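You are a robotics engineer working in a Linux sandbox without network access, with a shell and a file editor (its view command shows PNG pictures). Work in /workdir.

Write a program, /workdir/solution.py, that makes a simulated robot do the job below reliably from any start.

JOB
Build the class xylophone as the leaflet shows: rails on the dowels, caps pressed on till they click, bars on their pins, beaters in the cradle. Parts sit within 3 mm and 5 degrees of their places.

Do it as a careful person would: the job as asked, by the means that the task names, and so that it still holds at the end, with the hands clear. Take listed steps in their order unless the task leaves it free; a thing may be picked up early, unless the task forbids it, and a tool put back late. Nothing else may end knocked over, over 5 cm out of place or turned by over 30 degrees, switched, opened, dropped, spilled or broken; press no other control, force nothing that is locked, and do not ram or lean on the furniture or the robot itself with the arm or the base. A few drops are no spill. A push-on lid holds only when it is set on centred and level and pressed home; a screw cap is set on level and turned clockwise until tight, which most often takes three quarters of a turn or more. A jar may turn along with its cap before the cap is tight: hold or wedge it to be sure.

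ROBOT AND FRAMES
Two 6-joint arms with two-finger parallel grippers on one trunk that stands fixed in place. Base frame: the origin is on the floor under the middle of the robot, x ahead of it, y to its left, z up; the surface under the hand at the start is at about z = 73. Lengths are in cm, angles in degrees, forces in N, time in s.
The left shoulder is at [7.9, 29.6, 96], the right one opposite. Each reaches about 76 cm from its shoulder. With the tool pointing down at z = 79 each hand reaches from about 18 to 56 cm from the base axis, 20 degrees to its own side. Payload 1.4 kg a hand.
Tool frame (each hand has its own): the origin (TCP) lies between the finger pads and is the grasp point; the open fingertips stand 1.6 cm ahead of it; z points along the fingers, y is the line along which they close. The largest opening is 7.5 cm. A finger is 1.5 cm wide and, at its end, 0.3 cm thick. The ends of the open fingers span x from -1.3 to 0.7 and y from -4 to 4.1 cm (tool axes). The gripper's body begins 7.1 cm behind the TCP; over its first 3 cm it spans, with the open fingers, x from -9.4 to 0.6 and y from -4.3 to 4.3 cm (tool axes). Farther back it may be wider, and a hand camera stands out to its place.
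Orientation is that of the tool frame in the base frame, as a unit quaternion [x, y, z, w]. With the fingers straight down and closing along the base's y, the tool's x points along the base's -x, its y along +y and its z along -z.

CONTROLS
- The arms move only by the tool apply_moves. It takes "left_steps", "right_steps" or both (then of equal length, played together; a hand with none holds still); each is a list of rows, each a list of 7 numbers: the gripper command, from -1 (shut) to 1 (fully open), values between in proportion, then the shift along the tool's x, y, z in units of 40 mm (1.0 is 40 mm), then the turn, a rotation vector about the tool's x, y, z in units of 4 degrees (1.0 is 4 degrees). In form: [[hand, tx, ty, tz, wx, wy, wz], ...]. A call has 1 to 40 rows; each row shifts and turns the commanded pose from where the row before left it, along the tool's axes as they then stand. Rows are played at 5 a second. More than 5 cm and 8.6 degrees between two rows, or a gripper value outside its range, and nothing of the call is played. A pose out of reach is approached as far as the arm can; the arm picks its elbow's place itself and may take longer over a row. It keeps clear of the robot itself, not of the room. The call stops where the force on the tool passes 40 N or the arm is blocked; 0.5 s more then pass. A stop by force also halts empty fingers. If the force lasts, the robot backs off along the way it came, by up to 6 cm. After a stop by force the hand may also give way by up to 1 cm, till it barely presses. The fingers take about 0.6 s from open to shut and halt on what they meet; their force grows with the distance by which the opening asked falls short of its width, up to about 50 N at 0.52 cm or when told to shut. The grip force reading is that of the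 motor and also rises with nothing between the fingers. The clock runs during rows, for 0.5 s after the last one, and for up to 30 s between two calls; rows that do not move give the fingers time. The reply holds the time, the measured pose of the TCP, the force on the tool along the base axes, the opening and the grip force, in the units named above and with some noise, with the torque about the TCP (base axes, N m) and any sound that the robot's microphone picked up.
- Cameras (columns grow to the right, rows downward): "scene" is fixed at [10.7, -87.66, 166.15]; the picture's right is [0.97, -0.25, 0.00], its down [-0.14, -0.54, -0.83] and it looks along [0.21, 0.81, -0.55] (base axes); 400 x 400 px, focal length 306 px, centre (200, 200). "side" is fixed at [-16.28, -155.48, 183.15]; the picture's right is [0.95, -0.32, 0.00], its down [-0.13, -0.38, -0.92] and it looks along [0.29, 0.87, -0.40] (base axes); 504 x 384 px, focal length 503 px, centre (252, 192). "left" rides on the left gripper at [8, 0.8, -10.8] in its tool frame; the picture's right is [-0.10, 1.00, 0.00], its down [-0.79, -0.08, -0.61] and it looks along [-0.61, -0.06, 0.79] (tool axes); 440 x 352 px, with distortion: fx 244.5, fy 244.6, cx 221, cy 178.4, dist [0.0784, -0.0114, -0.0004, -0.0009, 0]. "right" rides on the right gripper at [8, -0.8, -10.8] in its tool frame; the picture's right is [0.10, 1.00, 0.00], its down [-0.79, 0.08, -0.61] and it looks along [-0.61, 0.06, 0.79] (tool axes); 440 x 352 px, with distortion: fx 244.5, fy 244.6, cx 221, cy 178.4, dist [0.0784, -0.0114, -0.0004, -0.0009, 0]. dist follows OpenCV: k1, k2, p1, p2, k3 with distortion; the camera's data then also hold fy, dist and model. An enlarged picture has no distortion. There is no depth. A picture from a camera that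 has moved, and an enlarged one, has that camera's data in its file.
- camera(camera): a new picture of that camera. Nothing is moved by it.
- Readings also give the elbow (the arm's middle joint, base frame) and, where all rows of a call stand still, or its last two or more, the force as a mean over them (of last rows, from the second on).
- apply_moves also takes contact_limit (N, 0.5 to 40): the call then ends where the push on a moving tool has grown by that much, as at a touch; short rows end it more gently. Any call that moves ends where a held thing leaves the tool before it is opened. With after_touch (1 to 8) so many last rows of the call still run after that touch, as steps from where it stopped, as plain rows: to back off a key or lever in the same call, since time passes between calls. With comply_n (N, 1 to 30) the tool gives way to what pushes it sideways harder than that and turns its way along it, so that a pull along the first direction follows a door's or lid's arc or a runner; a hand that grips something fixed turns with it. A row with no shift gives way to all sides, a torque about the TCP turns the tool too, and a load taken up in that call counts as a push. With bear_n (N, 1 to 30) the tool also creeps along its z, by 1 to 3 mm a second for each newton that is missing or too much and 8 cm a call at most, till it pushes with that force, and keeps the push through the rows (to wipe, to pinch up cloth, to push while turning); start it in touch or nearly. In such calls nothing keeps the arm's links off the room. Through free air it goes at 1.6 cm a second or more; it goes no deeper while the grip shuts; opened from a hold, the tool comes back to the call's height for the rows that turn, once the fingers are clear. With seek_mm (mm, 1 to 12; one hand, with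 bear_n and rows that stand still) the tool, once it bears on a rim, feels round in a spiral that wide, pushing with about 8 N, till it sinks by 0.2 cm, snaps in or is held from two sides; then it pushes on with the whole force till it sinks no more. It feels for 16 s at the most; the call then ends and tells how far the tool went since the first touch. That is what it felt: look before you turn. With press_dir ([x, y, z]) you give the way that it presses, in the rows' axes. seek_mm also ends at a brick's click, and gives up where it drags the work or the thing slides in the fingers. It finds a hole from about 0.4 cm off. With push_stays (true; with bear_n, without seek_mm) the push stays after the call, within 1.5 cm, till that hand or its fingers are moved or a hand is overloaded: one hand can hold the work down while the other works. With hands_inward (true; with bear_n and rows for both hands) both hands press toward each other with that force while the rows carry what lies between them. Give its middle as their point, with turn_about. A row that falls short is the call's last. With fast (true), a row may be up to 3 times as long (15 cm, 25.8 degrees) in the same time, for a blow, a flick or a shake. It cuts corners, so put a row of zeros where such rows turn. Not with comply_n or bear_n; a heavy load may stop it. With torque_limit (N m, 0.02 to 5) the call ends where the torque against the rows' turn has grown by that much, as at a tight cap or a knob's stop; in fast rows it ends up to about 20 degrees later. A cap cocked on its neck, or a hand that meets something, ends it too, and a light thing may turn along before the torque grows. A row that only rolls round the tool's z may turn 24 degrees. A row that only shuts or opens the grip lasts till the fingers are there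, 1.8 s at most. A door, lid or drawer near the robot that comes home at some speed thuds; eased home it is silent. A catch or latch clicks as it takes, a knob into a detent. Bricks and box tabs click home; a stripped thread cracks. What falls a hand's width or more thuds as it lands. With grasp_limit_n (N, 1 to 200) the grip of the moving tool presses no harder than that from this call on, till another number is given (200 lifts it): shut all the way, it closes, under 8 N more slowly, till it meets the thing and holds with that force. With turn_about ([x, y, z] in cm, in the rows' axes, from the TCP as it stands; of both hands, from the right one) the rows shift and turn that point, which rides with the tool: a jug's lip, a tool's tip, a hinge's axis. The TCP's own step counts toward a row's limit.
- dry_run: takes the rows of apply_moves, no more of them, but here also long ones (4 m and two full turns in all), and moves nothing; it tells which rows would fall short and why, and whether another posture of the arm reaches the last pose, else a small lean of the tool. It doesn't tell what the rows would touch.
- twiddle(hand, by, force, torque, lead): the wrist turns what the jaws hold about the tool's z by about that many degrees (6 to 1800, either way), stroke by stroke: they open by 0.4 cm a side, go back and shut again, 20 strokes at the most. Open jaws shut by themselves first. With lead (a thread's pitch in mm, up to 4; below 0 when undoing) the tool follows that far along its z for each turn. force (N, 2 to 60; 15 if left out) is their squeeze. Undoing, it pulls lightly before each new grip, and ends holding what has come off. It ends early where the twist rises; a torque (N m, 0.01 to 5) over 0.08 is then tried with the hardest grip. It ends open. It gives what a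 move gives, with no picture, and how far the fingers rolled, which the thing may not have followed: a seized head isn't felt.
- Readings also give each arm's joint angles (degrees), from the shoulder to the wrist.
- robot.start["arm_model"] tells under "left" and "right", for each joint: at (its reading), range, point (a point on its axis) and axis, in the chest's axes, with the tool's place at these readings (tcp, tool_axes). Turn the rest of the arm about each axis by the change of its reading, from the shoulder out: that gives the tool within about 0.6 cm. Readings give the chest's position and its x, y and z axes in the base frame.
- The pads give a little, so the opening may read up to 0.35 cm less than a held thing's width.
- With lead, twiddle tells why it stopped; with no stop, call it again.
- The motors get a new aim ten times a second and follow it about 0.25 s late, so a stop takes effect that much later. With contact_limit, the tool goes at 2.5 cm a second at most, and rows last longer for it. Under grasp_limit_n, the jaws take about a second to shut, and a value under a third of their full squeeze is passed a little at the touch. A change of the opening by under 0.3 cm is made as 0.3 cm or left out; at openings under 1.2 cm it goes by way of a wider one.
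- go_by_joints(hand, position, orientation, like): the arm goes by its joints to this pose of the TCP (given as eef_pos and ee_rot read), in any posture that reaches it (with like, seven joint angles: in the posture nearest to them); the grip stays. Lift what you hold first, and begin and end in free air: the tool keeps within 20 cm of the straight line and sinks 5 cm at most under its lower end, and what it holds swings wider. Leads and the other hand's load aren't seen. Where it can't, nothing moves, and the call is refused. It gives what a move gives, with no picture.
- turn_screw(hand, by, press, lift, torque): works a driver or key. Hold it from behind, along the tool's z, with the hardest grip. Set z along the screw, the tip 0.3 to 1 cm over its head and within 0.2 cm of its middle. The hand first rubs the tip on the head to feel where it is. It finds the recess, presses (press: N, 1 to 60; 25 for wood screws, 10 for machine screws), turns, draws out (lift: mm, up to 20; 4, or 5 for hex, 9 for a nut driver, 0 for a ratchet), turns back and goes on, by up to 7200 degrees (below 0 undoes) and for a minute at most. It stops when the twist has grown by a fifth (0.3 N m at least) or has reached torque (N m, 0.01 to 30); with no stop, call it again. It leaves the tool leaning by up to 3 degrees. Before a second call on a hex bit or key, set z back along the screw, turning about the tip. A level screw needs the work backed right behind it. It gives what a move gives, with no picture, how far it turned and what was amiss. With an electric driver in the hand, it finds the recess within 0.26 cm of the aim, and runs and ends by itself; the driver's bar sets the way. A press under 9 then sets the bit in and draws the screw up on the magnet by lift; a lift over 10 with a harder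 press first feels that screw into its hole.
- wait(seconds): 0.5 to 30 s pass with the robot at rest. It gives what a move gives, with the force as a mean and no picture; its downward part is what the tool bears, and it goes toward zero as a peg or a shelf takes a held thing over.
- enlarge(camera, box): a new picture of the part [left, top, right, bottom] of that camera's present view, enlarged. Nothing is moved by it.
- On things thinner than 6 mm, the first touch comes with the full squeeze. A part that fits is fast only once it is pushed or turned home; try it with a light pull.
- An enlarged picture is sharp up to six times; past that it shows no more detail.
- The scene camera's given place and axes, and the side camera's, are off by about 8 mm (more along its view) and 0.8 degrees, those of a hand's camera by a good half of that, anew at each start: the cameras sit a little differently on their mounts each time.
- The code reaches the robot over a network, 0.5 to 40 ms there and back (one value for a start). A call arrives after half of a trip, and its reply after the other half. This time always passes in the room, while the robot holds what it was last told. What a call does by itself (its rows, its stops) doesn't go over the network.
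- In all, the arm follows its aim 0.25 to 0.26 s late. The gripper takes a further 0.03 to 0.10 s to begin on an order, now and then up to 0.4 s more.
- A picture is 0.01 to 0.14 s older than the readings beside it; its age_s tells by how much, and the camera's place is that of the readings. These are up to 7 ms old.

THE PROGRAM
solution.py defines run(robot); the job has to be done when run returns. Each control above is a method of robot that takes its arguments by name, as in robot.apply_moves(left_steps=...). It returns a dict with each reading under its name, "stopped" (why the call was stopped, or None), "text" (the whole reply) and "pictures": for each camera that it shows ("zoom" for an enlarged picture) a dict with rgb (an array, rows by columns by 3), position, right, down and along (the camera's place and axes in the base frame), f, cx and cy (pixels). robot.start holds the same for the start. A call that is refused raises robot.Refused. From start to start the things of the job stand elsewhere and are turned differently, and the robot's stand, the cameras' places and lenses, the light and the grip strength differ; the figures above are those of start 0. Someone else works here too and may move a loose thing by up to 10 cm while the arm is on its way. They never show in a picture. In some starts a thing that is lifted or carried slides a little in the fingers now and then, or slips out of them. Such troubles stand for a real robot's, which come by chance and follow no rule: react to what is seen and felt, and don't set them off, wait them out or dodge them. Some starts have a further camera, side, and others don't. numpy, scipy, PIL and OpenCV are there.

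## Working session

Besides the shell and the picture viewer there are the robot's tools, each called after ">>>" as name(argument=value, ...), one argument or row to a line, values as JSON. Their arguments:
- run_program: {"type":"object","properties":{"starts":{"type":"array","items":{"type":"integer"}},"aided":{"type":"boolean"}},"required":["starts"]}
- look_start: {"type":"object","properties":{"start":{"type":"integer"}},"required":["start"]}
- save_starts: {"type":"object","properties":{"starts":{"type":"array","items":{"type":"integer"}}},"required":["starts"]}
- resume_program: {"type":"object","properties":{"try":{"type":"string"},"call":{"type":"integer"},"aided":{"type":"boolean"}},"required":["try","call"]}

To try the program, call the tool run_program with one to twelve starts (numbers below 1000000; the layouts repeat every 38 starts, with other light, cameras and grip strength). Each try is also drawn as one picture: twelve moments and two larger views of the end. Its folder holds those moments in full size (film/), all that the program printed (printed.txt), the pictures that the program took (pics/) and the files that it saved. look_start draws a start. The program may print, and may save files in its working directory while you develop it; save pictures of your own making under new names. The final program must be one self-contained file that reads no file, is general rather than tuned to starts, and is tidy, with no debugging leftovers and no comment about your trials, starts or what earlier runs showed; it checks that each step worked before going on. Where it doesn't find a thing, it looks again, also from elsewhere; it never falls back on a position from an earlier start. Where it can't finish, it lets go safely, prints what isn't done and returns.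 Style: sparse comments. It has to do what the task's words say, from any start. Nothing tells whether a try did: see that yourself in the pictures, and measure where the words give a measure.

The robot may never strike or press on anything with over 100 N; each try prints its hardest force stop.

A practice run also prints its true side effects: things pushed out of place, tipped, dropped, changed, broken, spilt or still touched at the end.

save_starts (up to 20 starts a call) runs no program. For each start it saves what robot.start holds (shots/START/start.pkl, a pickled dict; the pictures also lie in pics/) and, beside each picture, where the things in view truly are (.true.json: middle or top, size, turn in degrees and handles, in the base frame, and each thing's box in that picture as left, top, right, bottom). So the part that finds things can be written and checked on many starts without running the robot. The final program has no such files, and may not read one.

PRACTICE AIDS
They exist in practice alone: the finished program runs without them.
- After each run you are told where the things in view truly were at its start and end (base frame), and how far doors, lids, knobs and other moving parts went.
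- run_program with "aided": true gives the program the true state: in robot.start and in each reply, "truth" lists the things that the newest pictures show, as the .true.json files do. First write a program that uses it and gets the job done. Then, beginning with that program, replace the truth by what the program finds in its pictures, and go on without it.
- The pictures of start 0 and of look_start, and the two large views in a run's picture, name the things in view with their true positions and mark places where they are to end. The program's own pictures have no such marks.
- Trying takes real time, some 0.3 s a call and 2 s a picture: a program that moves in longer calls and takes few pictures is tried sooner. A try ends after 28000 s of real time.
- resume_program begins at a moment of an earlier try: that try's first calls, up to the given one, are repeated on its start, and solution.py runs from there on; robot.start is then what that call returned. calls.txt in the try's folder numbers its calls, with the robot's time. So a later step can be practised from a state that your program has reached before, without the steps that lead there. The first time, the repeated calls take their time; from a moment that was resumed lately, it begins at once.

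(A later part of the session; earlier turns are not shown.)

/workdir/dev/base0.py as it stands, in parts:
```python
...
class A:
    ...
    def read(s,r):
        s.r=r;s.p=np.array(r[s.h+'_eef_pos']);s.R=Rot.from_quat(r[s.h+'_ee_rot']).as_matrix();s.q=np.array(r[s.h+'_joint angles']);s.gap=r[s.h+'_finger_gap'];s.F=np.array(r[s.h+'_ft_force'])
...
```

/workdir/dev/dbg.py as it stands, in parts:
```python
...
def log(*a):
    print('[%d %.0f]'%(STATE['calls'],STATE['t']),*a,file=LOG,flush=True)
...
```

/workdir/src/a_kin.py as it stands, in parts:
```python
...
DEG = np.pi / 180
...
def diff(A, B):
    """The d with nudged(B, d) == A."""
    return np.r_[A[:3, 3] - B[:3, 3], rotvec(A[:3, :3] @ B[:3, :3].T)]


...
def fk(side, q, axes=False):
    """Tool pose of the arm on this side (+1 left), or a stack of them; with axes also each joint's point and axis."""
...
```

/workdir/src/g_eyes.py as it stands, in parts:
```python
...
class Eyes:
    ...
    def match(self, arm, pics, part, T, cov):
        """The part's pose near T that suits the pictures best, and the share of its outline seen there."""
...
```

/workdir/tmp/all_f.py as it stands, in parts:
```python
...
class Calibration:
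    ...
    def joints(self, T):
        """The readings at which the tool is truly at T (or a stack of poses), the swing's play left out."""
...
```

```bash
cd /workdir && sed -n 100,230p runs/036_start533/log.txt | cut -c1-230; cat dev/dbg.py
```

```text
[133 153]      step z 81.63 [-0.05 -0.07  0.06] [ 0.3  -0.37  0.03] F [-4. -1.  1.] | aim [-0.09  1.36 -0.09 -0.87  0.03 -0.14] went [ 0.03  0.5   0.2  -0.3   0.11  0.01]
[136 154]   reg r OK 0.83/635 [-0.01  0.02  0.07] [ 0.05 -0.06  0.05] sd [0.02 0.02 0.02]
[136 154]   see held rail 1 [0.79, 0.79, 0.79] [ 0.02  0.01 -0.01] [-0.01 -0.45 -0.05] box [ 0.2  -0.03  4.15] tilt 0.9
[137 156]   fingers 3.90 -> 3.92
[139 160]   fingers 6.00 -> 6.01
[142 160]   reg r OK 0.88/632 [-0.   -0.01 -0.07] [ 0.04  0.09 -0.02] sd [0.02 0.03 0.02]
[142 160]   see lying rail 1 [0.87]  [-0.02 -0.04  0.03] [ 0.03 -0.33  0.14] box [ 0.21 -0.04  4.03] tilt 0.3 
[142 160] PICK cap left at [33.58  8.95 74.22] up [-0.  0.  1.] pitch 35 yaw 28 cost 3.5 open 1.6+1.5 to [62.23  3.2  79.35] up [0. 0. 1.] cpu 9
[144 175]   fingers 3.06 -> 3.08
[149 182]   reg l OK 0.81/369 [-0.21 -0.17  0.13] [0.09 0.9  0.25] sd [0.04 0.04 0.05]
[149 182]   see lying cap 1 [0.96]  [-0.08 -0.02  0.07] [ 0.01  0.04 -0.  ] box [-19.5   21.43   0.1 ] tilt 0.2 
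[151 184]      step z 77.57 [-0.03  0.06  0.02] [0.07 0.07 0.04] F [-0.  0.  2.] | aim [ 0.09  1.6  -0.02 -1.37 -0.09 -0.57] went [-0.07  0.84  0.03 -0.88 -0.01 -0.31]
[152 185]      step z 77.09 [-0.01  0.04 -0.05] [0.09 0.13 0.11] F [ 0. -0.  1.] | aim [ 0.09  1.59 -0.02 -1.25 -0.09 -0.08] went [-0.04  0.97  0.03 -0.88  0.02 -0.09]
[153 186]      step z 76.74 [ 0.06 -0.04  0.07] [0.03 0.07 0.09] F [-2.  2.  2.] | aim [ 0.09  1.48 -0.02 -1.13 -0.09 -0.08] went [ 0.01  0.75 -0.04 -0.79  0.    0.02]
[154 187]      step z 76.30 [ 0.08 -0.04  0.05] [0.11 0.11 0.03] F [-0.  1.  3.] | aim [ 0.09  1.59 -0.02 -0.93 -0.09 -0.08] went [ 0.07  0.86  0.08 -0.89 -0.01  0.08]
[157 188]   reg l OK 0.79/200 [-0.22  0.06  0.08] [0.03 0.29 0.01] sd [0.05 0.05 0.03]
[157 188]   see lying cap 1 [1.0]  [-0.21  0.03  0.1 ] [ 0.02  0.   -0.  ] box [-19.71  21.46   0.2 ] tilt 0.2 
[158 189]   fingers 0.00 -> 1.48
[159 191] PUT cap [ 9.23 15.7   5.15]
[164 199]   reg l OK 0.80/557 [-0.07 -0.01 -0.25] [-0.07  0.03 -0.05] sd [0.02 0.02 0.02]
[164 199]   see held cap 1 [1.0] [ 0.   -0.01  0.06] [-0.04 -0.08  0.  ] box [ 9.03 15.86  7.45] tilt 0.9
[165 200]      step z 82.95 [-0.22  0.13 -0.31] [-0.01  0.86  0.11] F [ 7. -3. -0.] | aim [ 0.09 -0.15  1.36 -1.9   0.53  0.09] went [-0.05  0.02  1.45 -1.53  0.16 -0.07]
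[168 201]   reg l OK 0.76/553 [ 0.03 -0.02  0.02] [ 0.02 -0.05 -0.  ] sd [0.02 0.02 0.02]
[168 201]   see held cap 1 [1.0] [-0.01  0.01  0.01] [-0.01 -0.02  0.  ] box [ 9.02 15.79  6.83] tilt 0.8
[169 202]      step z 82.87 [-0.07  0.09  0.28] [-0.14  0.44  0.04] F [ 9. -4.  1.] | aim [ 0.09 -0.15  1.35 -2.06  0.11  0.09] went [ 0.05 -0.05  0.46 -0.77 -0.01  0.  ]
[170 203]      step z 82.55 [-0.1   0.1   0.03] [-0.12  0.52  0.06] F [ 8. -4. -0.] | aim [ 0.09 -0.15  1.15 -1.57  0.47  0.09] went [-0.03  0.12  0.47 -0.52  0.   -0.03]
[171 204]      step z 82.29 [-0.09  0.1   0.1 ] [-0.14  0.47  0.08] F [ 2. -2.  1.] | aim [ 0.09 -0.15  1.23 -1.75  0.48  0.09] went [-0.03  0.11  0.41 -0.57 -0.02 -0.01]
[172 204]      step z 82.11 [-0.04  0.09  0.29] [-0.21  0.32  0.13] F [ 4. -2.  1.] | aim [ 0.09 -0.15  1.45 -1.97  0.5   0.09] went [-0.04  0.04  0.41 -0.63 -0.02 -0.05]
[173 205]      step z 82.10 [-0.04  0.09  0.28] [-0.21  0.33  0.13] F [ 4. -1.  0.] | aim [ 0.09 -0.15  0.98 -1.32  0.52  0.09] went [-0.    0.    0.01  0.01 -0.   -0.  ]
[174 206]      step z 82.10 [-0.04  0.09  0.28] [-0.21  0.33  0.13] F [ 4. -2.  1.] | aim [ 0.09 -0.15  0.96 -1.32  0.52  0.09] went [0. 0. 0. 0. 0. 0.]
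[175 207]      bear [-0. -0. -3.] [61.63  3.51 81.72] F [-1.13  0.55  1.33] gap 1.48 
[176 208]      step z 81.45 [0.03 0.03 0.18] [-0.48 -0.08  0.01] F [-7.  2.  0.] | aim [ 0.09 -0.15  1.28 -1.59 -0.4   0.09] went [ 0.03  0.05  0.6  -0.88 -0.17  0.05]
[177 209]      step z 81.47 [0.02 0.   0.2 ] [-0.57 -0.09  0.01] F [-4.  1. -0.] | aim [ 0.09 -0.15  0.59 -0.66 -0.08  0.09] went [ 0.05 -0.06  0.1  -0.09  0.06 -0.05]
[178 209]      step z 81.47 [0.02 0.   0.2 ] [-0.57 -0.09  0.01] F [-4.  1.  0.] | aim [ 0.09 -0.15  0.62 -0.69 -0.08  0.09] went [ 0.01  0.   -0.01 -0.01  0.    0.01]
[181 210]   reg l OK 0.74/539 [ 0.06 -0.07  0.06] [ 0.03 -0.    0.01] sd [0.02 0.02 0.02]
[181 210]   see held cap 1 [0.93] [-0.01  0.01  0.  ] [ 0.    0.01 -0.  ] box [ 9.31 15.6   5.41] tilt 0.6
[182 212]      bear [ -0.  -0. -10.] [61.63  3.47 80.98] F [-2.86  1.23  8.35] gap 1.48 
[183 214]      bear [ -0.  -0. -16.] [61.64  3.43 80.69] F [-1.1   0.37 15.96] gap 1.48 
[184 216]    REPLY {'stopped': 'stopped in row 5 (left hand): the arm was blocked; the commanded pose is now the measured one', 'stopped in row 5 (left hand)': 'the arm was blocked; the commanded pose is now the measured one'}
[184 216] TROUBLE stopped in row 5 (left hand): the arm was blocked; the commanded pose is now the measured one
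[185 217]      bear [-0. -0. -0.] [61.75  3.38 81.28] F [-9.69  4.11  1.07] gap 1.48 
[186 219]   fingers 1.98 -> 1.99
[187 221] TROUBLE the cap isn't seated
[187 221] PICK cap left at [62.23  3.2  79.35] up [0. 0. 1.] pitch 37 yaw -15 cost 4.0 open 1.6+1.5 to [62.23  3.2  79.35] up [0. 0. 1.] cpu 2
[189 226]   fingers 3.06 -> 3.09
[193 228]   reg l OK 0.77/466 [-0.06 -0.07 -0.11] [-0.12 -0.27 -0.17] sd [0.03 0.02 0.03]
[193 228]   see lying cap 1 [1.0]  [ 0.07 -0.11  0.1 ] [-0.02  0.02  0.  ] box [ 9.29 15.59  5.25] tilt 0.0 
[195 230]      step z 82.85 [-0.02  0.09 -0.07] [0.2  0.36 0.21] F [ 2. -0.  0.] | aim [ 0.09  1.11 -0.1  -0.55 -0.08 -0.41] went [-0.19  0.5  -0.06 -0.09 -0.19 -0.18]
[196 231]      step z 82.38 [-0.05  0.   -0.1 ] [-0.15  0.32  0.08] F [ 6. -4.  2.] | aim [ 0.09  0.22  1.2  -1.66  0.59 -0.07] went [ 0.05  0.1   0.94 -1.23  0.32 -0.07]
[197 232]      step z 82.31 [ 0.1  -0.08  0.43] [-0.31 -0.14 -0.16] F [ 8. -4.  1.] | aim [ 0.09  0.22  1.5  -2.01  0.09  0.47] went [ 0.11  0.04  0.32 -0.88  0.1   0.22]
[198 232]      step z 81.87 [0.   0.03 0.22] [-0.03  0.09 -0.04] F [-5.  2.  0.] | aim [ 0.09  1.25 -0.01 -0.15 -0.43  0.09] went [-0.02  0.23  0.46 -0.36 -0.19  0.01]
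[199 233]      step z 81.24 [-0.01  0.04 -0.15] [0.07 0.41 0.08] F [-0.  1.  2.] | aim [ 0.09  1.31 -0.01 -0.86 -0.07 -0.36] went [-0.02  0.76 -0.16 -0.26 -0.03 -0.13]
[202 234]   reg l OK 0.76/471 [ 0.12 -0.08  0.11] [-0.14 -0.07 -0.06] sd [0.02 0.02 0.02]
[202 234]   see lying cap 1 [0.99]  [-0.07  0.04  0.  ] [-0.  0. -0.] box [ 9.22 15.62  5.25] tilt 0.0 
[203 236]   fingers 0.00 -> 1.45
[204 237] PUT cap [ 9.23 15.7   5.15]
[209 241]   reg l OK 0.78/456 [-0.03  0.02  0.03] [-0.01 -0.04 -0.04] sd [0.02 0.02 0.02]
[209 241]   see held cap 1 [1.0] [-0.    0.   -0.04] [0.12 0.04 0.  ] box [ 9.33 15.83  8.25] tilt 0.2
[210 242]      step z 84.30 [0.02 0.06 0.32] [-0.2   0.13  0.15] F [-5.  2.  1.] | aim [ 0.09  0.95 -0.01 -0.18  0.75 -0.49] went [-0.03 -0.    0.07  0.03  0.26 -0.29]
[211 243]      step z 83.57 [-0.09  0.1  -0.18] [-0.    0.72  0.16] F [ 2. -1.  0.] | aim [ 0.09  1.36 -0.01 -0.86  0.57 -0.05] went [ 0.01  0.71  0.03 -0.14  0.05 -0.03]
[212 244]      step z 82.99 [-0.07 -0.   -0.24] [-0.32  0.45 -0.14] F [ 4. -2.  1.] | aim [ 0.09  0.26  1.35 -2.09  0.61  0.38] went [-0.03  0.09  1.33 -1.78  0.33  0.13]
[215 244]   reg l OK 0.77/537 [ 0.   -0.02 -0.02] [0.05 0.05 0.04] sd [0.02 0.02 0.02]
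[215 244]   see held cap 1 [0.98] [ 0. -0.  0.] [ 0.06 -0.06 -0.  ] box [ 9.15 15.65  6.83] tilt 0.5
[216 246]      step z 82.86 [ 0.1  -0.05  0.31] [-0.28  0.   -0.06] F [ 1. -1.  2.] | aim [ 0.09  0.26  1.21 -1.73 -0.48  0.09] went [ 0.08  0.04  0.27 -0.74 -0.15  0.07]
[217 246]      step z 82.87 [ 0.09 -0.05  0.36] [-0.28  0.01 -0.06] F [ 2. -1.  1.] | aim [ 0.09  0.26  0.96 -1.05 -0.05  0.09] went [-0.   -0.02  0.01  0.02  0.   -0.  ]
[218 248]      bear [-0. -0. -3.] [61.46  3.58 82.15] F [-5.94  2.25  1.1 ] gap 1.45 
[219 249]      bear [-0. -0. -6.] [61.47  3.54 82.  ] F [ 5.59 -2.49  7.1 ] gap 1.45 
[221 252]      step z 82.88 [ 0.1  -0.04 -0.01] [-0.13  0.16 -0.11] F [12. -4.  1.] | aim [-0.09 -0.14  1.93 -3.42 -0.4   0.09] went [-0.03  0.22  1.34 -2.98 -0.1  -0.02]
[225 254]   reg l OK 0.78/546 [-0.04 -0.03 -0.04] [0.04 0.04 0.02] sd [0.02 0.02 0.02]
[225 254]   see held cap 1 [1.0] [ 0. -0. -0.] [ 0.05 -0.04 -0.  ] box [ 9.18 15.69  6.45] tilt 0.4
[226 255]      step z 82.33 [ 0.07 -0.02  0.16] [-0.01  0.03  0.  ] F [ 4. -1.  1.] | aim [-0.09 -0.14  1.35 -1.73 -0.06  0.09] went [-0.02  0.01  0.69 -1.1  -0.09 -0.05]
[227 255]      step z 82.08 [ 0.04 -0.01  0.29] [-0.01  0.03 -0.01] F [ 4. -1.  2.] | aim [-0.09 -0.14  1.56 -1.7  -0.06  0.09] went [ 0.02  0.02  0.52 -0.54  0.    0.01]
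[228 256]      step z 82.09 [ 0.03 -0.01  0.29] [ 0.    0.05 -0.01] F [ 2. -1.  0.] | aim [-0.09 -0.14  1.02 -1.17 -0.06  0.09] went [-0.    0.01 -0.04  0.05 -0.    0.  ]
[229 257]      step z 82.02 [ 0.06 -0.05  0.23] [-0.12 -0.08 -0.11] F [ 6. -2.  1.] | aim [-0.09 -0.14  1.04 -1.2  -0.06  0.09] went [-0.02  0.    0.21 -0.38  0.11  0.04]
[230 258]      bear [-0. -0. -3.] [61.67  3.47 81.73] F [-5.69  2.38  0.88] gap 1.45 
[231 259]      step z 81.53 [ 0.   -0.02  0.29] [-0.15 -0.1  -0.07] F [ 2. -1.  0.] | aim [-0.09 -0.14  1.6  -2.18 -0.45  0.09] went [-0.04 -0.02  0.69 -1.09 -0.09 -0.06]
[232 260]      step z 81.52 [ 0.   -0.02  0.28] [-0.15 -0.1  -0.05] F [ 2. -0.  0.] | aim [-0.09 -0.14  0.98 -1.19 -0.06  0.09] went [-0.05  0.01  0.   -0.   -0.01 -0.01]
[233 260]      step z 81.50 [ 0.01 -0.03  0.25] [-0.16 -0.12 -0.04] F [2. 0. 1.] | aim [-0.09 -0.14  0.96 -1.17 -0.06  0.09] went [-0.02  0.02  0.02 -0.07 -0.   -0.01]
[236 262]   reg l OK 0.72/528 [ 0.03 -0.06  0.05] [ 0.02  0.01 -0.02] sd [0.02 0.02 0.02]
[236 262]   see held cap 1 [0.93] [-0.  0.  0.] [ 0.01 -0.09  0.  ] box [ 9.26 15.59  5.42] tilt 0.2
[237 263]      bear [ -0.  -0. -10.] [61.68  3.4  80.95] F [-1.39  1.07  9.57] gap 1.45 
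[238 265]      bear [ -0.  -0. -16.] [61.63  3.39 80.67] F [ 0.6   0.42 17.25] gap 1.45 
[239 267]    REPLY {'stopped': 'stopped in row 5 (left hand): the arm was blocked; the commanded pose is now the measured one', 'stopped in row 5 (left hand)': 'the arm was blocked; the commanded pose is now the measured one'}
[239 267] TROUBLE stopped in row 5 (left hand): the arm was blocked; the commanded pose is now the measured one
[240 268]      bear [-0. -0. -0.] [61.75  3.34 81.3 ] F [-8.47  4.08  0.97] gap 1.45 
[241 270]   fingers 1.95 -> 1.96
[242 272] TROUBLE the cap isn't seated
[243 273]   fingers 2.46 -> 2.46
[244 275] PICK cap left at [62.23  3.2  79.35] up [0. 0. 1.] pitch 38 yaw -15 cost 4.0 open 1.6+1.5 to [62.23  3.2  79.35] up [0. 0. 1.] cpu 2
[246 280]   fingers 3.06 -> 3.06
[251 283]   reg l OK 0.70/428 [-0.08 -0.03 -0.12] [ 0.03 -0.19 -0.13] sd [0.03 0.02 0.03]
[251 283]   see lying cap 1 [1.0]  [ 0.08 -0.12  0.1 ] [0. 0. 0.] box [ 9.31 15.57  5.25] tilt 0.0 
[253 285]      step z 83.16 [0.02 0.01 0.09] [ 0.02 -0.14  0.01] F [-3.  2.  0.] | aim [ 0.09  1.2  -0.01 -0.13 -0.06 -0.39] went [-0.06  0.29  0.05  0.02 -0.06 -0.14]
[254 286]      step z 82.84 [-0.    0.01  0.13] [ 0.07  0.02 -0.03] F [-1.  0.  1.] | aim [ 0.09  1.27 -0.01 -0.7  -0.06 -0.06] went [-0.02  0.31  0.07 -0.21  0.04  0.02]
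[255 287]      step z 82.78 [ 0.1  -0.04  0.3 ] [-0.04 -0.18 -0.01] F [0. 0. 2.] | aim [ 0.09  1.25 -0.01 -0.73 -0.06 -0.06] went [-0.08  0.17 -0.08 -0.32 -0.   -0.02]
[256 287]      step z 81.99 [-0.09  0.04 -0.12] [ 0.28  0.61 -0.06] F [ 1. -1.  1.] | aim [ 0.09  1.5  -0.01 -0.12 -0.06 -0.06] went [ 0.02  0.76 -0.02  0.1   0.07  0.02]
[257 288]      step z 81.87 [ 0.1  -0.03  0.18] [ 0.08  0.06 -0.02] F [ 9. -5.  0.] | aim [ 0.09  0.35  1.28 -1.84 -0.06 -0.06] went [ 0.05  0.07  0.42 -1.07 -0.07 -0.  ]
[258 289]      step z 81.53 [0.04 0.   0.14] [ 0.1   0.15 -0.01] F [ 2. -0.  0.] | aim [ 0.09  0.35  1.57 -1.63 -0.06 -0.06] went [-0.01  0.11  0.54 -0.56  0.01 -0.01]
[261 290]   reg l OK 0.75/467 [ 0.07 -0.03  0.08] [-0.14 -0.07  0.02] sd [0.02 0.02 0.02]
[261 290]   see lying cap 1 [1.0]  [-0.02  0.02 -0.02] [ 0.01 -0.01 -0.  ] box [ 9.29 15.59  5.24] tilt 0.0 
[262 291]   fingers 0.00 -> 1.47
[263 293] PUT cap [ 9.23 15.7   5.15]
[268 297]   reg l OK 0.81/491 [-0.05  0.03  0.03] [ 0.01 -0.02 -0.02] sd [0.02 0.02 0.02]
[268 297]   see held cap 1 [1.0] [ 0.05 -0.04  0.23] [ 0.04 -0.01 -0.  ] box [ 9.26 15.7   8.24] tilt 0.1
[269 298]      step z 83.61 [-0.13  0.11 -0.4 ] [0.29 0.24 0.17] F [ 4. -2.  1.] | aim [ 0.09  0.35  1.41 -1.53  0.14  0.09] went [-0.02  0.01  1.62 -1.35 -0.11 -0.05]
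[270 299]      step z 83.37 [-0.12 -0.02  0.11] [-0.04  0.28 -0.04] F [ 1. -1. -0.] | aim [ 0.09  1.33  0.07 -1.28  0.56  0.09] went [-0.03  0.22  0.16 -0.49  0.38 -0.03]
[271 299]      step z 82.68 [-0.07  0.06 -0.25] [ 0.34  0.39 -0.05] F [-4.  1. -0.] | aim [ 0.09  1.48  0.07 -1.24 -0.47  0.37] went [-0.01  0.76  0.   -0.5  -0.23  0.2 ]
[274 300]   reg l OK 0.78/555 [ 0.02 -0.04  0.03] [-0.    0.06  0.03] sd [0.02 0.02 0.02]
[274 300]   see held cap 1 [0.98] [-0.01  0.01  0.01] [-0.04 -0.11 -0.  ] box [ 9.15 15.7   6.58] tilt 0.4
[275 301]      step z 82.45 [ 0.19 -0.13  0.19] [-0.15 -0.36 -0.05] F [ 9. -4.  1.] | aim [ 0.09  0.34  1.64 -2.22 -0.07  0.07] went [ 0.09  0.15  0.63 -1.6   0.06 -0.11]
[276 302]      step z 82.16 [0.04 0.   0.02] [ 0.18 -0.06  0.03] F [ 0. -1.  1.] | aim [ 0.09  0.34  0.98 -0.27 -0.4   0.07] went [-0.06  0.03  0.45 -0.06 -0.2   0.06]
[277 303]      step z 82.03 [ 0.08 -0.03  0.21] [ 0.18 -0.   -0.02] F [-13.   6.   1.] | aim [ 0.09  1.07  0.07 -0.27 -0.07  0.07] went [-0.02  0.3  -0.31  0.06  0.05  0.02]
[278 303]      step z 82.01 [ 0.08 -0.05  0.19] [ 0.14  0.   -0.06] F [-10.   4.   2.] | aim [ 0.09  1.12  0.07 -0.27 -0.07  0.07] went [ 0.02  0.04 -0.02 -0.03  0.06  0.01]
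[279 304]      step z 82.06 [ 0.09 -0.05  0.24] [ 0.13 -0.02 -0.07] F [-2.  1.  2.] | aim [ 0.09  0.34  0.68 -0.27 -0.07  0.07] went [ 0.01 -0.03 -0.06  0.06  0.    0.  ]
[280 306]      bear [-0. -0. -3.] [61.73  3.45 81.97] F [-0.74  0.31  2.89] gap 1.47 
[281 307]      bear [-0. -0. -6.] [61.66  3.44 81.21] F [ 6.03 -2.67  5.7 ] gap 1.47 
[282 308]      step z 81.34 [-0.02 -0.04  0.07] [ 0.15  0.3  -0.15] F [-13.   6.   0.] | aim [ 0.09  0.34  0.07 -0.27 -0.56  0.07] went [ 0.08 -0.24  0.21 -0.04 -0.14  0.04]
[285 309]   reg l OK 0.74/531 [ 0.11 -0.11  0.02] [-0.01  0.04 -0.03] sd [0.03 0.03 0.02]
[285 309]   see held cap 1 [0.98] [-0.01  0.01 -0.  ] [-0.12 -0.07  0.  ] box [ 9.34 15.54  5.24] tilt 0.2
[286 311]      bear [ -0.  -0. -10.] [61.74  3.35 81.01] F [ 0.97 -0.65 10.09] gap 1.47 
[287 312]      bear [ -0.  -0. -16.] [61.68  3.34 80.72] F [ 0.67 -0.17 17.02] gap 1.47 
[288 314]    REPLY {'stopped': 'stopped in row 5 (left hand): the arm was blocked; the commanded pose is now the measured one', 'stopped in row 5 (left hand)': 'the arm was blocked; the commanded pose is now the measured one'}
[288 314] TROUBLE stopped in row 5 (left hand): the arm was blocked; the commanded pose is now the measured one
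[289 316]      bear [-0. -0. -0.] [61.79  3.31 81.34] F [-7.81  3.47  1.21] gap 1.47 
[290 318]   fingers 1.97 -> 1.96
[291 320] TROUBLE the cap isn't seated
[292 321]   fingers 2.46 -> 2.48
[293 323] PICK cap left at [62.23  3.2  79.35] up [0. 0. 1.] pitch 37 yaw -15 cost 3.9 open 1.6+1.5 to [62.23  3.2  79.35] up [0. 0. 1.] cpu 2
[295 328]   fingers 3.06 -> 3.08
[299 330]   reg l OK 0.73/447 [-0.1   0.01 -0.12] [-0.06 -0.1  -0.14] sd [0.03 0.02 0.03]
[299 330]   see lying cap 1 [1.0]  [ 0.08 -0.11  0.09] [-0.02  0.01  0.  ] box [ 9.31 15.59  5.24] tilt 0.0 
import pickle,time,traceback,os
np.set_printoptions(precision=2,suppress=True,linewidth=200)
SN=open('snaps.pkl','wb');LOG=open('log.txt','w');STATE=dict(t=0,n=0,calls=0,truth={},last=[]);SAVE=[]
def log(*a):
    print('[%d %.0f]'%(STATE['calls'],STATE['t']),*a,file=LOG,flush=True)
class Spy:
    def __init__(s,r): s.r=r;s.start=r.start;s.Refused=r.Refused;s.take(r.start)
    def take(s,r):
        STATE['t']=r.get('time',STATE['t'])
        if r.get('truth'): STATE['last']=r['truth']
        odd={k:v for k,v in r.items() if not k.startswith(('left_','right_','chest','time','text','pictures','truth','arm_model')) and 'times; it has' not in k and 'joints allow' not in k and 'head pan' not in k and not(k=='stopped' and v is None)}
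        odd.pop('stops so far',0)
        if odd: log('   REPLY',odd)
    def __getattr__(s,n):
        f=getattr(s.r,n)
        def g(**k):
            STATE['calls']+=1;r=f(**k);s.take(r);return r
        return g
def d6(d): return '%s %s'%(d[:3],d[3:]/DEG)
def overlay(pic,C,group,others,im=None,col=(0,255,0)):
    im=np.ascontiguousarray(pic.rgb[:,:,::-1]).copy() if im is None else im
    V=inv(C);P,n,st=outline(pic,[(a,V@T) for a,T in group],[(a,V@T) for a,T in others],5)
    for (u,v),k in zip(pic.project(P),st.any(1)): cv2.circle(im,(int(u*8+.5),int(v*8+.5)),4,col if k else (255,255,0),-1,cv2.LINE_AA,3)
    return im
def tr(part,T):
    """truth minus estimate of the part's middle"""
    lo=np.min([s.low for s in part.shape],0);hi=np.max([s.high for s in part.shape],0);c=apply(T,(lo+hi)/2)
    ts=[t for t in STATE['last'] if part.kind in t['name'].split()]
    if not ts: return ''
    t=min(ts,key=lambda t:np.linalg.norm(np.array(t['centre'])-c))
    return 'truth-est %s yaw %.0f/%.1f tilt %s'%(np.array(t['centre'])-c,t['yaw'],yaw_of(T)/DEG,t['tilt'])
def wrapm(cls,name):
    def deco(f):
        old=getattr(cls,name)
        setattr(cls,name,lambda s,*a,**k:f(old,s,*a,**k))
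    return deco
_Match=Match
class Match(_Match):
    def __init__(s,*a):
        _Match.__init__(s,*a);STATE['match']=s
@wrapm(Eyes,'find_arm')
def _(old,s,arm,pics):
    snap=pickle.dumps(dict(truth=STATE['last'],call=STATE['calls'],side=arm.side,cal=(arm.cal.x,arm.cal.P),q=arm.q,eye=arm.eye,gap=arm.gap,grip=arm.grip,holds=s.kit.parts.index(arm.holds) if arm.holds else None,kit=s.kit.T,parts=[(p.T,p.fitted) for p in s.kit.parts],pics=[(p.f,p.centre,p.read[:3,3]) for p in pics]));SN.write(snap);SN.flush()
    T=arm.T;ok=old(s,arm,pics);m=STATE['match']
    log('  reg',arm.hand[0],'OK' if ok else 'FAIL','%.2f/%d'%(m.share,m.count),d6(diff(arm.T,T)),'sd',np.sqrt(np.diag(arm.cal.doubt(arm.q)))[:3]);STATE['pics']=pics
    if not ok: shot(s,arm,pics,None,None,'regfail')
    return ok
def shot(s,arm,pics,part,T,tag):
    ims=[]
    for p in pics:
        im=overlay(p,arm.T@arm.eye,s.kit.landmarks(),s.hand(arm,arm.T)+s.kit.others(arm.holds))
        if part: im=overlay(p,arm.T@arm.eye,[(part.shape,T)],s.kit.landmarks()+s.kit.others(part,arm.holds)+s.hand(arm,arm.T,False),im,(255,0,255))
        ims.append(im)
    im=np.hstack(ims);n='%04d_%s'%(STATE['calls'],tag);cv2.putText(im,n,(4,345),0,.5,(0,255,255),1);cv2.imwrite('v'+n+'.jpg',im)
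@wrapm(Eyes,'see_lying')
def _(old,s,arm,part,*a,**k):
    T=part.T;STATE['shares']=[];ok=old(s,arm,part,*a,**k);F=T if part.T is None else part.T
    log('  see lying',part.kind,'%d'%ok,STATE['shares'][:1],STATE.pop('det',''),d6(diff(F,T)),'box',apply(inv(s.kit.T),F[:3,3]),'tilt %.1f'%(np.arccos(min(1,F[2,2]))/DEG),tr(part,F));shot(s,arm,STATE['pics'],part,F,'lying_'+part.kind)
    return ok
@wrapm(Eyes,'see_held')
def _(old,s,arm,tg):
    G=arm.grip;part=arm.holds;STATE['shares']=[];ok=old(s,arm,tg);F=arm.T@inv(arm.grip)
    log('  see held',part.kind,'%d'%ok,STATE['shares'],d6(diff(F,arm.T@inv(G))),'box',apply(inv(s.kit.T),F[:3,3]),'tilt %.1f'%(np.arccos(min(1,F[2,2]))/DEG));shot(s,arm,STATE['pics'],part,F,'held_'+part.kind)
    return ok
STATE['shares']=[]
@wrapm(Eyes,'match')
def _(old,s,*a):
    r=old(s,*a);STATE['shares'].append(round(float(r[1]),2));return r
@wrapm(Eyes,'detect')
def _(old,s,arm,pics,part):
    T,sure=old(s,arm,pics,part)
    if sure>.55:
        log('  detect',part.kind,'%.2f'%sure,'box',apply(inv(s.kit.T),T[:3,3]),'up',T[2,:3],tr(part,T))
        if STATE.get('looks',0)>=6: shot(s,arm,pics[:1],part,T,'det_'+part.kind)
    return T,sure
@wrapm(Arm,'note')
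def _(old,s,r):
    old(s,r);s.force=np.array(r.get(s.hand+'_mean force',r[s.hand+'_ft_force']))
@wrapm(Arm,'step')
def _(old,s,goal,*a):
    q=s.q;old(s,goal,*a);log('     step z %.2f'%s.T[2,3],d6(diff(s.T,goal)),'F',s.force.round(0),'| aim',(s.aim-q)/DEG,'went',(s.q-q)/DEG)
@wrapm(Arm,'bear')
def _(old,s,f,*a):
    old(s,f,*a);log('     bear',f,s.T[:3,3],'F',s.force,'gap',s.gap,'CLICK' if s.clicked else '')
@wrapm(Arm,'fingers')
def _(old,s,o):
    old(s,o);log('  fingers %.2f -> %.2f'%(o,s.gap))
@wrapm(Job,'choose')
def _(old,s,*a):
    t0=time.process_time();part,m=old(s,*a)
    T=part.T@m.grip.pose;log('PICK',part.kind,m.arm.hand,'at',part.T[:3,3],'up',part.T[2,:3],'pitch %.0f yaw %.0f cost %.1f open %.1f+%.1f'%(np.arcsin(-T[2,0])/DEG,np.arctan2(-T[0,1],T[1,1])/DEG,m.cost,m.grip.width,m.grip.spares.sum()),'to',m.target[:3,3],'up',m.target[2,:3],'cpu %.0f'%(time.process_time()-t0));return part,m
@wrapm(Job,'put_on')
def _(old,s,arm,T):
    log('PUT',arm.holds.kind,apply(inv(s.kit.T),T[:3,3]));return old(s,arm,T)
@wrapm(Job,'set_down')
def _(old,s,arm,T):
    log('SET',arm.holds.kind,apply(inv(s.kit.T),T[:3,3]));STATE['notes'].append('set%d'%(np.arccos(min(1,T[2,2]))/DEG+.5));return old(s,arm,T)
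STATE['notes']=[]
def _ti(s,*a):
    Exception.__init__(s,*a);log('TROUBLE',*a);STATE['notes'].append('[%d %s]'%(STATE['calls'],str(a[0]).replace('the ','')[:46]))
Trouble.__init__=_ti
@wrapm(Job,'look_at')
def _(old,s,p,*a,**k):
    log('LOOK',apply(inv(s.kit.T),p),*a);old(s,p,*a,**k);STATE['looks']=STATE.get('looks',0)+1;log('   missing',[q.kind for q in s.kit.parts if q.T is None])
@wrapm(Part,'lose')
def _(old,s,*a):
    log('LOSE',s.kind);STATE['notes'].append('lose '+s.kind);old(s,*a)
@wrapm(Eyes,'find_camera')
def _(old,s,arm):
    r=old(s,arm);log('eye',arm.hand,'%.2f'%r[0],d6(diff(r[1],arm.mount)));return r
@wrapm(Job,'fit')
def _(old,s,kind,place):
    STATE['notes'].append(kind[:3]+'@%d'%STATE['calls']);return old(s,kind,place)
@wrapm(Job,'stays')
def _(old,s,part):
    log('STAYS?',part.kind);r=old(s,part)
    if not r: STATE['notes'].append('OFF '+part.kind)
    return r
@wrapm(Job,'build')
def _(old,s):
    try: old(s)
    except Trouble: raise
    except Exception: print('CRASH',traceback.format_exc(-1)[-330:]);log(traceback.format_exc());raise
_run=run
def run(robot):
    t0=time.time()
    try: _run(Spy(robot))
    except Exception: print('CRASH',traceback.format_exc(-1)[-330:]);log(traceback.format_exc())
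    finally: print(' '.join(STATE['notes']),'| looks',STATE.get('looks'),'real %.0f'%(time.time()-t0))
JL=open('joints.txt','w')
@wrapm(Arm,'note')
def _(old,s,r):
    q=s.q;old(s,r);h=s.hand+'_'
    if q is not None: JL.write(' '.join('%.5f'%v for v in np.r_[STATE['calls'],s.side,r['time'],s.holds is not None,q,s.aim,s.q,r[h+'ft_force'],r[h+'moment'],r[h+'joint angles'],r[h+'eef_pos'],r[h+'ee_rot']])+'\n');JL.flush()
```

```bash
cd /workdir && cat > dev/t60.py <<'EOF'
import sys,glob,re,numpy as np
exec(open('/workdir/src/a_kin.py').read())
np.set_printoptions(precision=2,suppress=True,linewidth=200)
rows=[]
for d in sorted(glob.glob('/workdir/runs/03[1356]_start*')):
    try: L=open(d+'/log.txt').read().splitlines();J=np.loadtxt(d+'/joints.txt')
    except Exception: continue
    for i,l in enumerate(L):
        m=re.match(r'\[(\d+) \d+\]\s+bear \[\s*-0\.\s+-0\.\s+-(\d+)\.\]',l)
        b=re.match(r'\[(\d+) \d+\] TROUBLE stopped',l)
        if (m and int(m[2])>=16) or b:
            c=int((m or b)[1]);r=J[J[:,0]==c]
            if not len(r): continue
            r=r[0];side=r[1];aim=r[10:16];q=r[16:22]
            A,T=fk(side,aim),fk(side,q);dd=diff(A,T)
            rows.append((d[-12:],c,'BLOCK' if b else int(m[2]),'CLICK' in l,np.linalg.norm(dd[:3]),np.linalg.norm(dd[3:])/DEG,dd[:3],r[22:25],(aim-q)/DEG,T[:3,3]))
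bl=[r for r in rows if r[2]=='BLOCK']
for r in bl[:30]: print(*r)
print()
for r in sorted([r for r in rows if r[2]!='BLOCK'],key=lambda r:-r[4])[:25]: print(*r)
import collections
first={}
for r in rows:
    if r[3]: first.setdefault(r[0],[]).append(r[2])
print(first)
EOF
python3 dev/t60.py | cut -c1-220
```

```text
031_start402 115 BLOCK False 11.019570245103456 2.327638007718851 [10.8  -0.15  2.19] [1.  1.4 0.1] [ -6.01  22.07 -43.16  20.82  -2.04  -7.87] [ 38.84 -13.    83.49]
031_start402 222 BLOCK False 15.97621460985472 22.618209575848958 [ -9.27   3.64 -12.49] [ 3.8 -0.8  5.5] [ 0.08 11.29  6.54  4.78  0.08  0.09] [57.69 10.05 81.09]
031_start404 167 BLOCK False 15.29501972809703 83.89928252449249 [10.41 10.95  2.36] [-0.2  0.2  0.4] [ 21.11  -5.12   3.42  -8.2   -9.63 -61.56] [36.79 -2.04 83.49]
031_start419 193 BLOCK False 15.922355873321065 21.84692652603944 [ -8.18   3.68 -13.16] [-2.3  1.5  2.6] [-0.06  9.84  4.75  7.25 -0.36 -0.06] [62.65  4.16 82.24]
031_start425 210 BLOCK False 16.994657745533758 23.753848734343446 [ -9.96   3.42 -13.34] [ 5.5 -2.6  3.7] [-0.01 10.53  5.98  7.25  0.23  0.01] [62.88 10.33 80.19]
031_start437 241 BLOCK False 15.120970721288337 20.647007807383478 [ -8.1    3.47 -12.29] [ 8.6 -3.1  1.7] [-0.04  9.18  4.75  6.73 -0.75  0.31] [63.5   5.66 79.64]
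031_start437 316 BLOCK False 16.258569939940923 22.860639657086008 [ -9.24   3.88 -12.8 ] [ 4.4 -1.3  1.4] [-0.16  9.24  4.76  8.87 -1.42  0.45] [63.37  5.75 79.39]
031_start437 382 BLOCK False 16.061223616236944 23.095811813984312 [-10.2   -0.56 -12.39] [ 0.1 -0.2  5.6] [-0.   11.3   6.49  5.3  -0.98  0.14] [ 60.55 -26.41  81.49]
031_start445 129 BLOCK False 5.908088692170522 1.1981159242717827 [ 5.83 -0.14  0.97] [-0.5  1.1 -0.2] [ -3.22  13.46 -26.19  12.5   -1.67  -4.07] [48.19 -9.39 84.63]
031_start445 286 BLOCK False 17.9967587015634 25.77349826682443 [-10.47   3.71 -14.16] [-2.5  2.1  3.9] [-0.07 11.56  4.92  9.29  0.66 -0.08] [62.52  9.47 81.48]
033_start472 248 BLOCK False 15.975380259219822 22.217183089971584 [ -8.32   3.81 -13.09] [-5.2  2.3  3. ] [ 0.08  9.93  4.34  7.94 -0.87  0.08] [62.35  4.77 82.13]
035_start517 186 BLOCK False 17.592513499674958 25.28199202392376 [ -9.95   4.99 -13.62] [-0.4  0.5  4.5] [ 0.03 12.    6.16  7.12 -0.7   0.27] [57.56  4.85 81.22]
035_start521 186 BLOCK False 17.681643777578937 25.069532161652514 [-10.15   3.65 -14.01] [-0.6  0.1  4.6] [-0.01 11.32  5.26  8.48  0.77 -0.08] [62.57  9.32 81.58]
035_start524 545 BLOCK False 1.2913656576626884 1.441479957652893 [ 0.49 -0.44  1.11] [-0.5  0.7 -1.9] [-0.33 -0.95 -0.74  0.33 -0.28 -0.39] [ 51.78 -46.41  78.36]
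036_start526 197 BLOCK False 19.628521950731997 27.831975781052776 [-10.88   4.84 -15.61] [-7.3  4.7  1.6] [-0.09 11.79  5.36 10.65 -0.03 -0.53] [62.9   4.19 82.11]
036_start530 126 BLOCK False 18.315155380558426 3.722357144623716 [17.89 -0.34  3.9 ] [-0.5 -0.1 -0.2] [-12.48  31.07 -61.9   30.24  -2.61 -15.95] [31.37 -9.25 81.67]
036_start530 234 BLOCK False 16.72312881142156 23.89626349019805 [ -9.73   3.83 -13.05] [-2.2  0.5  4.9] [-0.05 11.91  6.28  5.7  -0.04  0.17] [57.62  9.52 81.72]
036_start530 636 BLOCK False 8.584692555664892 0.9816920465117591 [-0.04  8.58  0.11] [ 0.2 -0.6  0.5] [  9.57   9.45 -17.44   8.82   2.57  10.07] [ 50.59 -15.98  84.89]
036_start533 184 BLOCK False 15.900260654710005 22.095794443142804 [ -8.13   3.71 -13.15] [-7.   3.9  3.2] [ 0.02 10.21  3.9   7.98 -0.29  0.01] [62.67  4.13 82.28]
036_start533 239 BLOCK False 16.3934906010121 22.72221750143156 [ -8.58   3.76 -13.45] [-5.3  3.4  4.2] [-0.14 10.    4.54  8.17 -0.47 -0.  ] [62.68  4.12 82.31]
036_start533 288 BLOCK False 16.378565007344328 22.631320930325767 [ -8.52   3.79 -13.47] [-6.4  2.4  4.2] [-0.06 10.1   4.5   8.02 -0.34 -0.1 ] [62.61  4.16 82.32]
036_start533 332 BLOCK False 16.337055484856812 22.514486159889394 [ -8.48   3.87 -13.42] [-2.8 -0.3  3.5] [-0.01  9.94  4.84  7.73 -0.67  0.03] [62.49  4.27 82.38]
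036_start533 378 BLOCK False 16.45498467294464 23.23744538585151 [ -8.67   3.78 -13.46] [-6.1  2.6  3.8] [-0.11 10.36  3.68  9.18 -0.25 -0.15] [62.58  4.27 82.25]
036_start533 426 BLOCK False 16.382469465240852 22.771237571250055 [ -8.48   3.82 -13.49] [-3.9  2.3  3.6] [-0.01 10.26  4.25  8.26 -0.33  0.01] [62.46  4.29 82.58]
036_start533 466 BLOCK False 16.609421077363702 23.13037482502255 [ -8.64   3.89 -13.64] [-4.7  2.5  4.8] [-0.03 10.2   4.34  8.59 -0.51  0.03] [62.62  4.22 82.57]
036_start533 516 BLOCK False 16.460832149956648 22.693859233345815 [ -8.65   3.83 -13.47] [-3.5  2.5  3.1] [-0.03 10.1   4.57  8.03 -0.24  0.04] [62.52  4.29 81.98]
036_start533 558 BLOCK False 16.576864013975882 22.88020289903863 [ -8.66   3.89 -13.59] [-4.9  2.9  4.6] [-0.06 10.1   4.62  8.16 -0.54  0.09] [62.59  4.22 82.21]
036_start533 599 BLOCK False 16.628472888641678 23.01944844377929 [ -8.69   3.93 -13.62] [-4.5  3.5  3.9] [-0.01 10.01  4.73  8.28 -0.38  0.04] [62.61  4.2  82.44]
036_start533 649 BLOCK False 16.55737217322486 23.200368706358883 [ -8.69   3.98 -13.52] [-2.3  0.5  5.1] [-0.01 10.25  4.02  8.91 -0.72 -0.08] [62.64  4.22 81.98]
036_start533 705 BLOCK False 16.482186358902275 22.93642473779259 [ -8.63   3.95 -13.47] [-4.   3.1  3.7] [ 0.01 10.18  4.34  8.41 -0.66  0.08] [62.44  4.27 82.07]

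036_start526 196 21 False 15.720172997150923 21.99694216505728 [ -8.36   3.99 -12.7 ] [-4.4  2.6 22.1] [ 0.07  9.13  4.77  8.09 -0.31 -0.1 ] [62.59  4.21 81.44]
035_start517 185 25 False 14.424397013998865 20.349965497384286 [ -7.93   3.93 -11.39] [-3.3  1.4 24.9] [ 0.05  9.72  5.35  5.28 -0.4   0.06] [57.22  5.11 80.67]
031_start445 285 21 False 14.327634497419115 20.355535234923188 [ -8.07   3.   -11.45] [-2.6  0.6 22.1] [ 0.06  9.04  4.1   7.21  0.46 -0.05] [62.2   9.47 80.83]
035_start521 185 21 False 14.173280923094564 19.988768680424908 [ -7.88   2.97 -11.4 ] [-2.5  1.1 22.1] [0.07 8.91 4.35 6.72 0.41 0.  ] [62.31  9.34 81.01]
035_start522 211 25 True 14.142333705317608 20.467850138619642 [ -7.27   4.98 -11.06] [-1.4  1.3 26. ] [0.03 9.69 5.14 5.64 0.25 0.01] [52.02 -1.41 81.37]
031_start425 209 21 False 13.990782176670663 19.179055505477578 [ -7.8    2.73 -11.29] [-5.3  1.1 21.8] [0.04 8.92 4.64 5.61 0.17 0.03] [62.56 10.41 80.03]
036_start530 233 25 False 13.591172162237525 19.51874038868687 [ -7.72   3.12 -10.74] [-4.   1.8 25.6] [ 0.04  9.85  4.63  5.04 -0.03  0.18] [57.27  9.61 81.02]
035_start520 257 25 True 13.517462941895262 19.534299658696746 [ -6.71  -4.67 -10.76] [ 0.9  2.  25.3] [-0.08  9.52  4.93  5.09  0.13 -0.06] [52.29  1.4  81.59]
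036_start534 214 25 True 13.323749157322853 18.94988384735674 [ -7.73  -1.84 -10.69] [-3.8 -0.4 24. ] [ 0.04  9.81  4.35  4.79  0.1  -0.06] [ 60.31 -16.89  80.88]
031_start402 221 25 False 13.291811278004099 18.59265606403719 [ -7.56   2.87 -10.55] [-6.2  3.1 24.7] [-0.07  9.25  5.68  3.67 -0.04  0.  ] [57.42 10.23 80.69]
036_start528 232 25 True 13.211091457073607 19.36917814411849 [ -8.37   0.27 -10.22] [-5.2  0.7 24.6] [-0.01  9.52  4.33  5.52  0.08 -0.03] [ 60.27 -31.84  80.57]
031_start425 263 25 True 13.193113322107148 19.060609812192368 [ -8.1   -1.2  -10.34] [-2.9 -0.6 26.3] [-0.03  9.74  4.07  5.25 -0.06  0.08] [ 60.27 -21.88  80.26]
031_start401 208 25 True 13.136890183456279 18.48553493910378 [ -6.66   4.33 -10.46] [-4.8  2.5 24.3] [ 0.02  9.41  5.03  4.04 -0.17  0.03] [52.4   0.2  80.63]
031_start437 433 29 True 13.103476573814985 18.689488380837734 [ -7.32   3.69 -10.22] [-2.1  1.  27.5] [-0.02 10.36  4.74  3.59 -0.13  0.02] [52.7   6.47 79.68]
031_start437 381 25 False 13.03418094369642 18.755519702610574 [ -8.1   -0.51 -10.2 ] [-1.5 -0.1 25.9] [ 0.01  9.25  4.98  4.52 -0.53  0.1 ] [ 60.17 -26.35  80.86]
035_start515 297 29 True 12.894605245318667 21.09539873406125 [-7.65 -5.94 -8.51] [-4.5 -4.1 29. ] [0.06 9.04 4.81 7.23 0.39 0.14] [42.49 -1.4  79.96]
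035_start516 187 25 True 12.853239874958554 18.064074031186742 [ -7.15   2.75 -10.32] [-4.6  1.1 24.3] [-0.05  9.5   4.66  3.9  -0.23 -0.1 ] [57.29 10.28 80.65]
036_start531 251 21 True 12.802045942303765 18.518346578583643 [ -7.37  -2.48 -10.17] [-1.4 -0.3 22. ] [ 0.02  8.64  3.76  6.12 -0.2   0.16] [ 60.35 -11.53  80.86]
031_start409 217 29 True 12.6431852274192 18.632849183283273 [ -6.56   3.51 -10.22] [ 1.6  2.1 27.5] [-0.77  9.51  4.66  2.12 -8.92 -0.12] [52.4   9.66 80.44]
035_start517 184 21 False 12.348399427884273 17.5763739675712 [-6.57  3.27 -9.93] [-4.2  1.5 21.1] [ 0.04  8.44  4.07  5.06 -0.41  0.05] [57.44  5.04 80.96]
035_start519 283 37 True 12.233973821941433 19.22001860655915 [-8.21  1.53 -8.94] [ 1.1 -3.  33.7] [ 0.9   9.87  5.79  0.96  9.57 -0.29] [47.37 18.64 79.89]
031_start437 315 16 False 12.215285801331017 16.607058530096086 [ -6.42   2.74 -10.03] [-3.2  2.3 19.6] [ 0.1   7.32  3.32  5.97 -0.46  0.08] [63.08  5.9  79.38]
035_start519 236 25 True 12.20539234131872 17.796934328161772 [-7.2  -2.71 -9.47] [-2.6 -1.8 24.7] [-0.02  8.98  4.61  4.21 -0.01 -0.08] [ 55.31 -11.46  80.79]
035_start522 210 21 False 12.128404433611172 17.436502495765385 [-6.04  4.2  -9.64] [-0.9  0.4 21.3] [ 0.06  7.99  4.74  4.71  0.07 -0.08] [52.23 -1.52 81.72]
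036_start533 598 16 False 12.10381473338923 16.8679881495139 [ -6.14   2.85 -10.03] [-1.7  0.7 17.8] [ 0.03  6.91  3.68  6.28 -0.39  0.  ] [62.5   4.24 81.85]
{'031_start400': [21, 16, 25, 21], '031_start401': [25, 29, 25, 25], '031_start402': [21, 25, 25], '031_start408': [21, 29, 25, 25], '031_start409': [29, 16, 25, 21], '031_start418': [25, 25, 21, 29], '031_start419': [21
```

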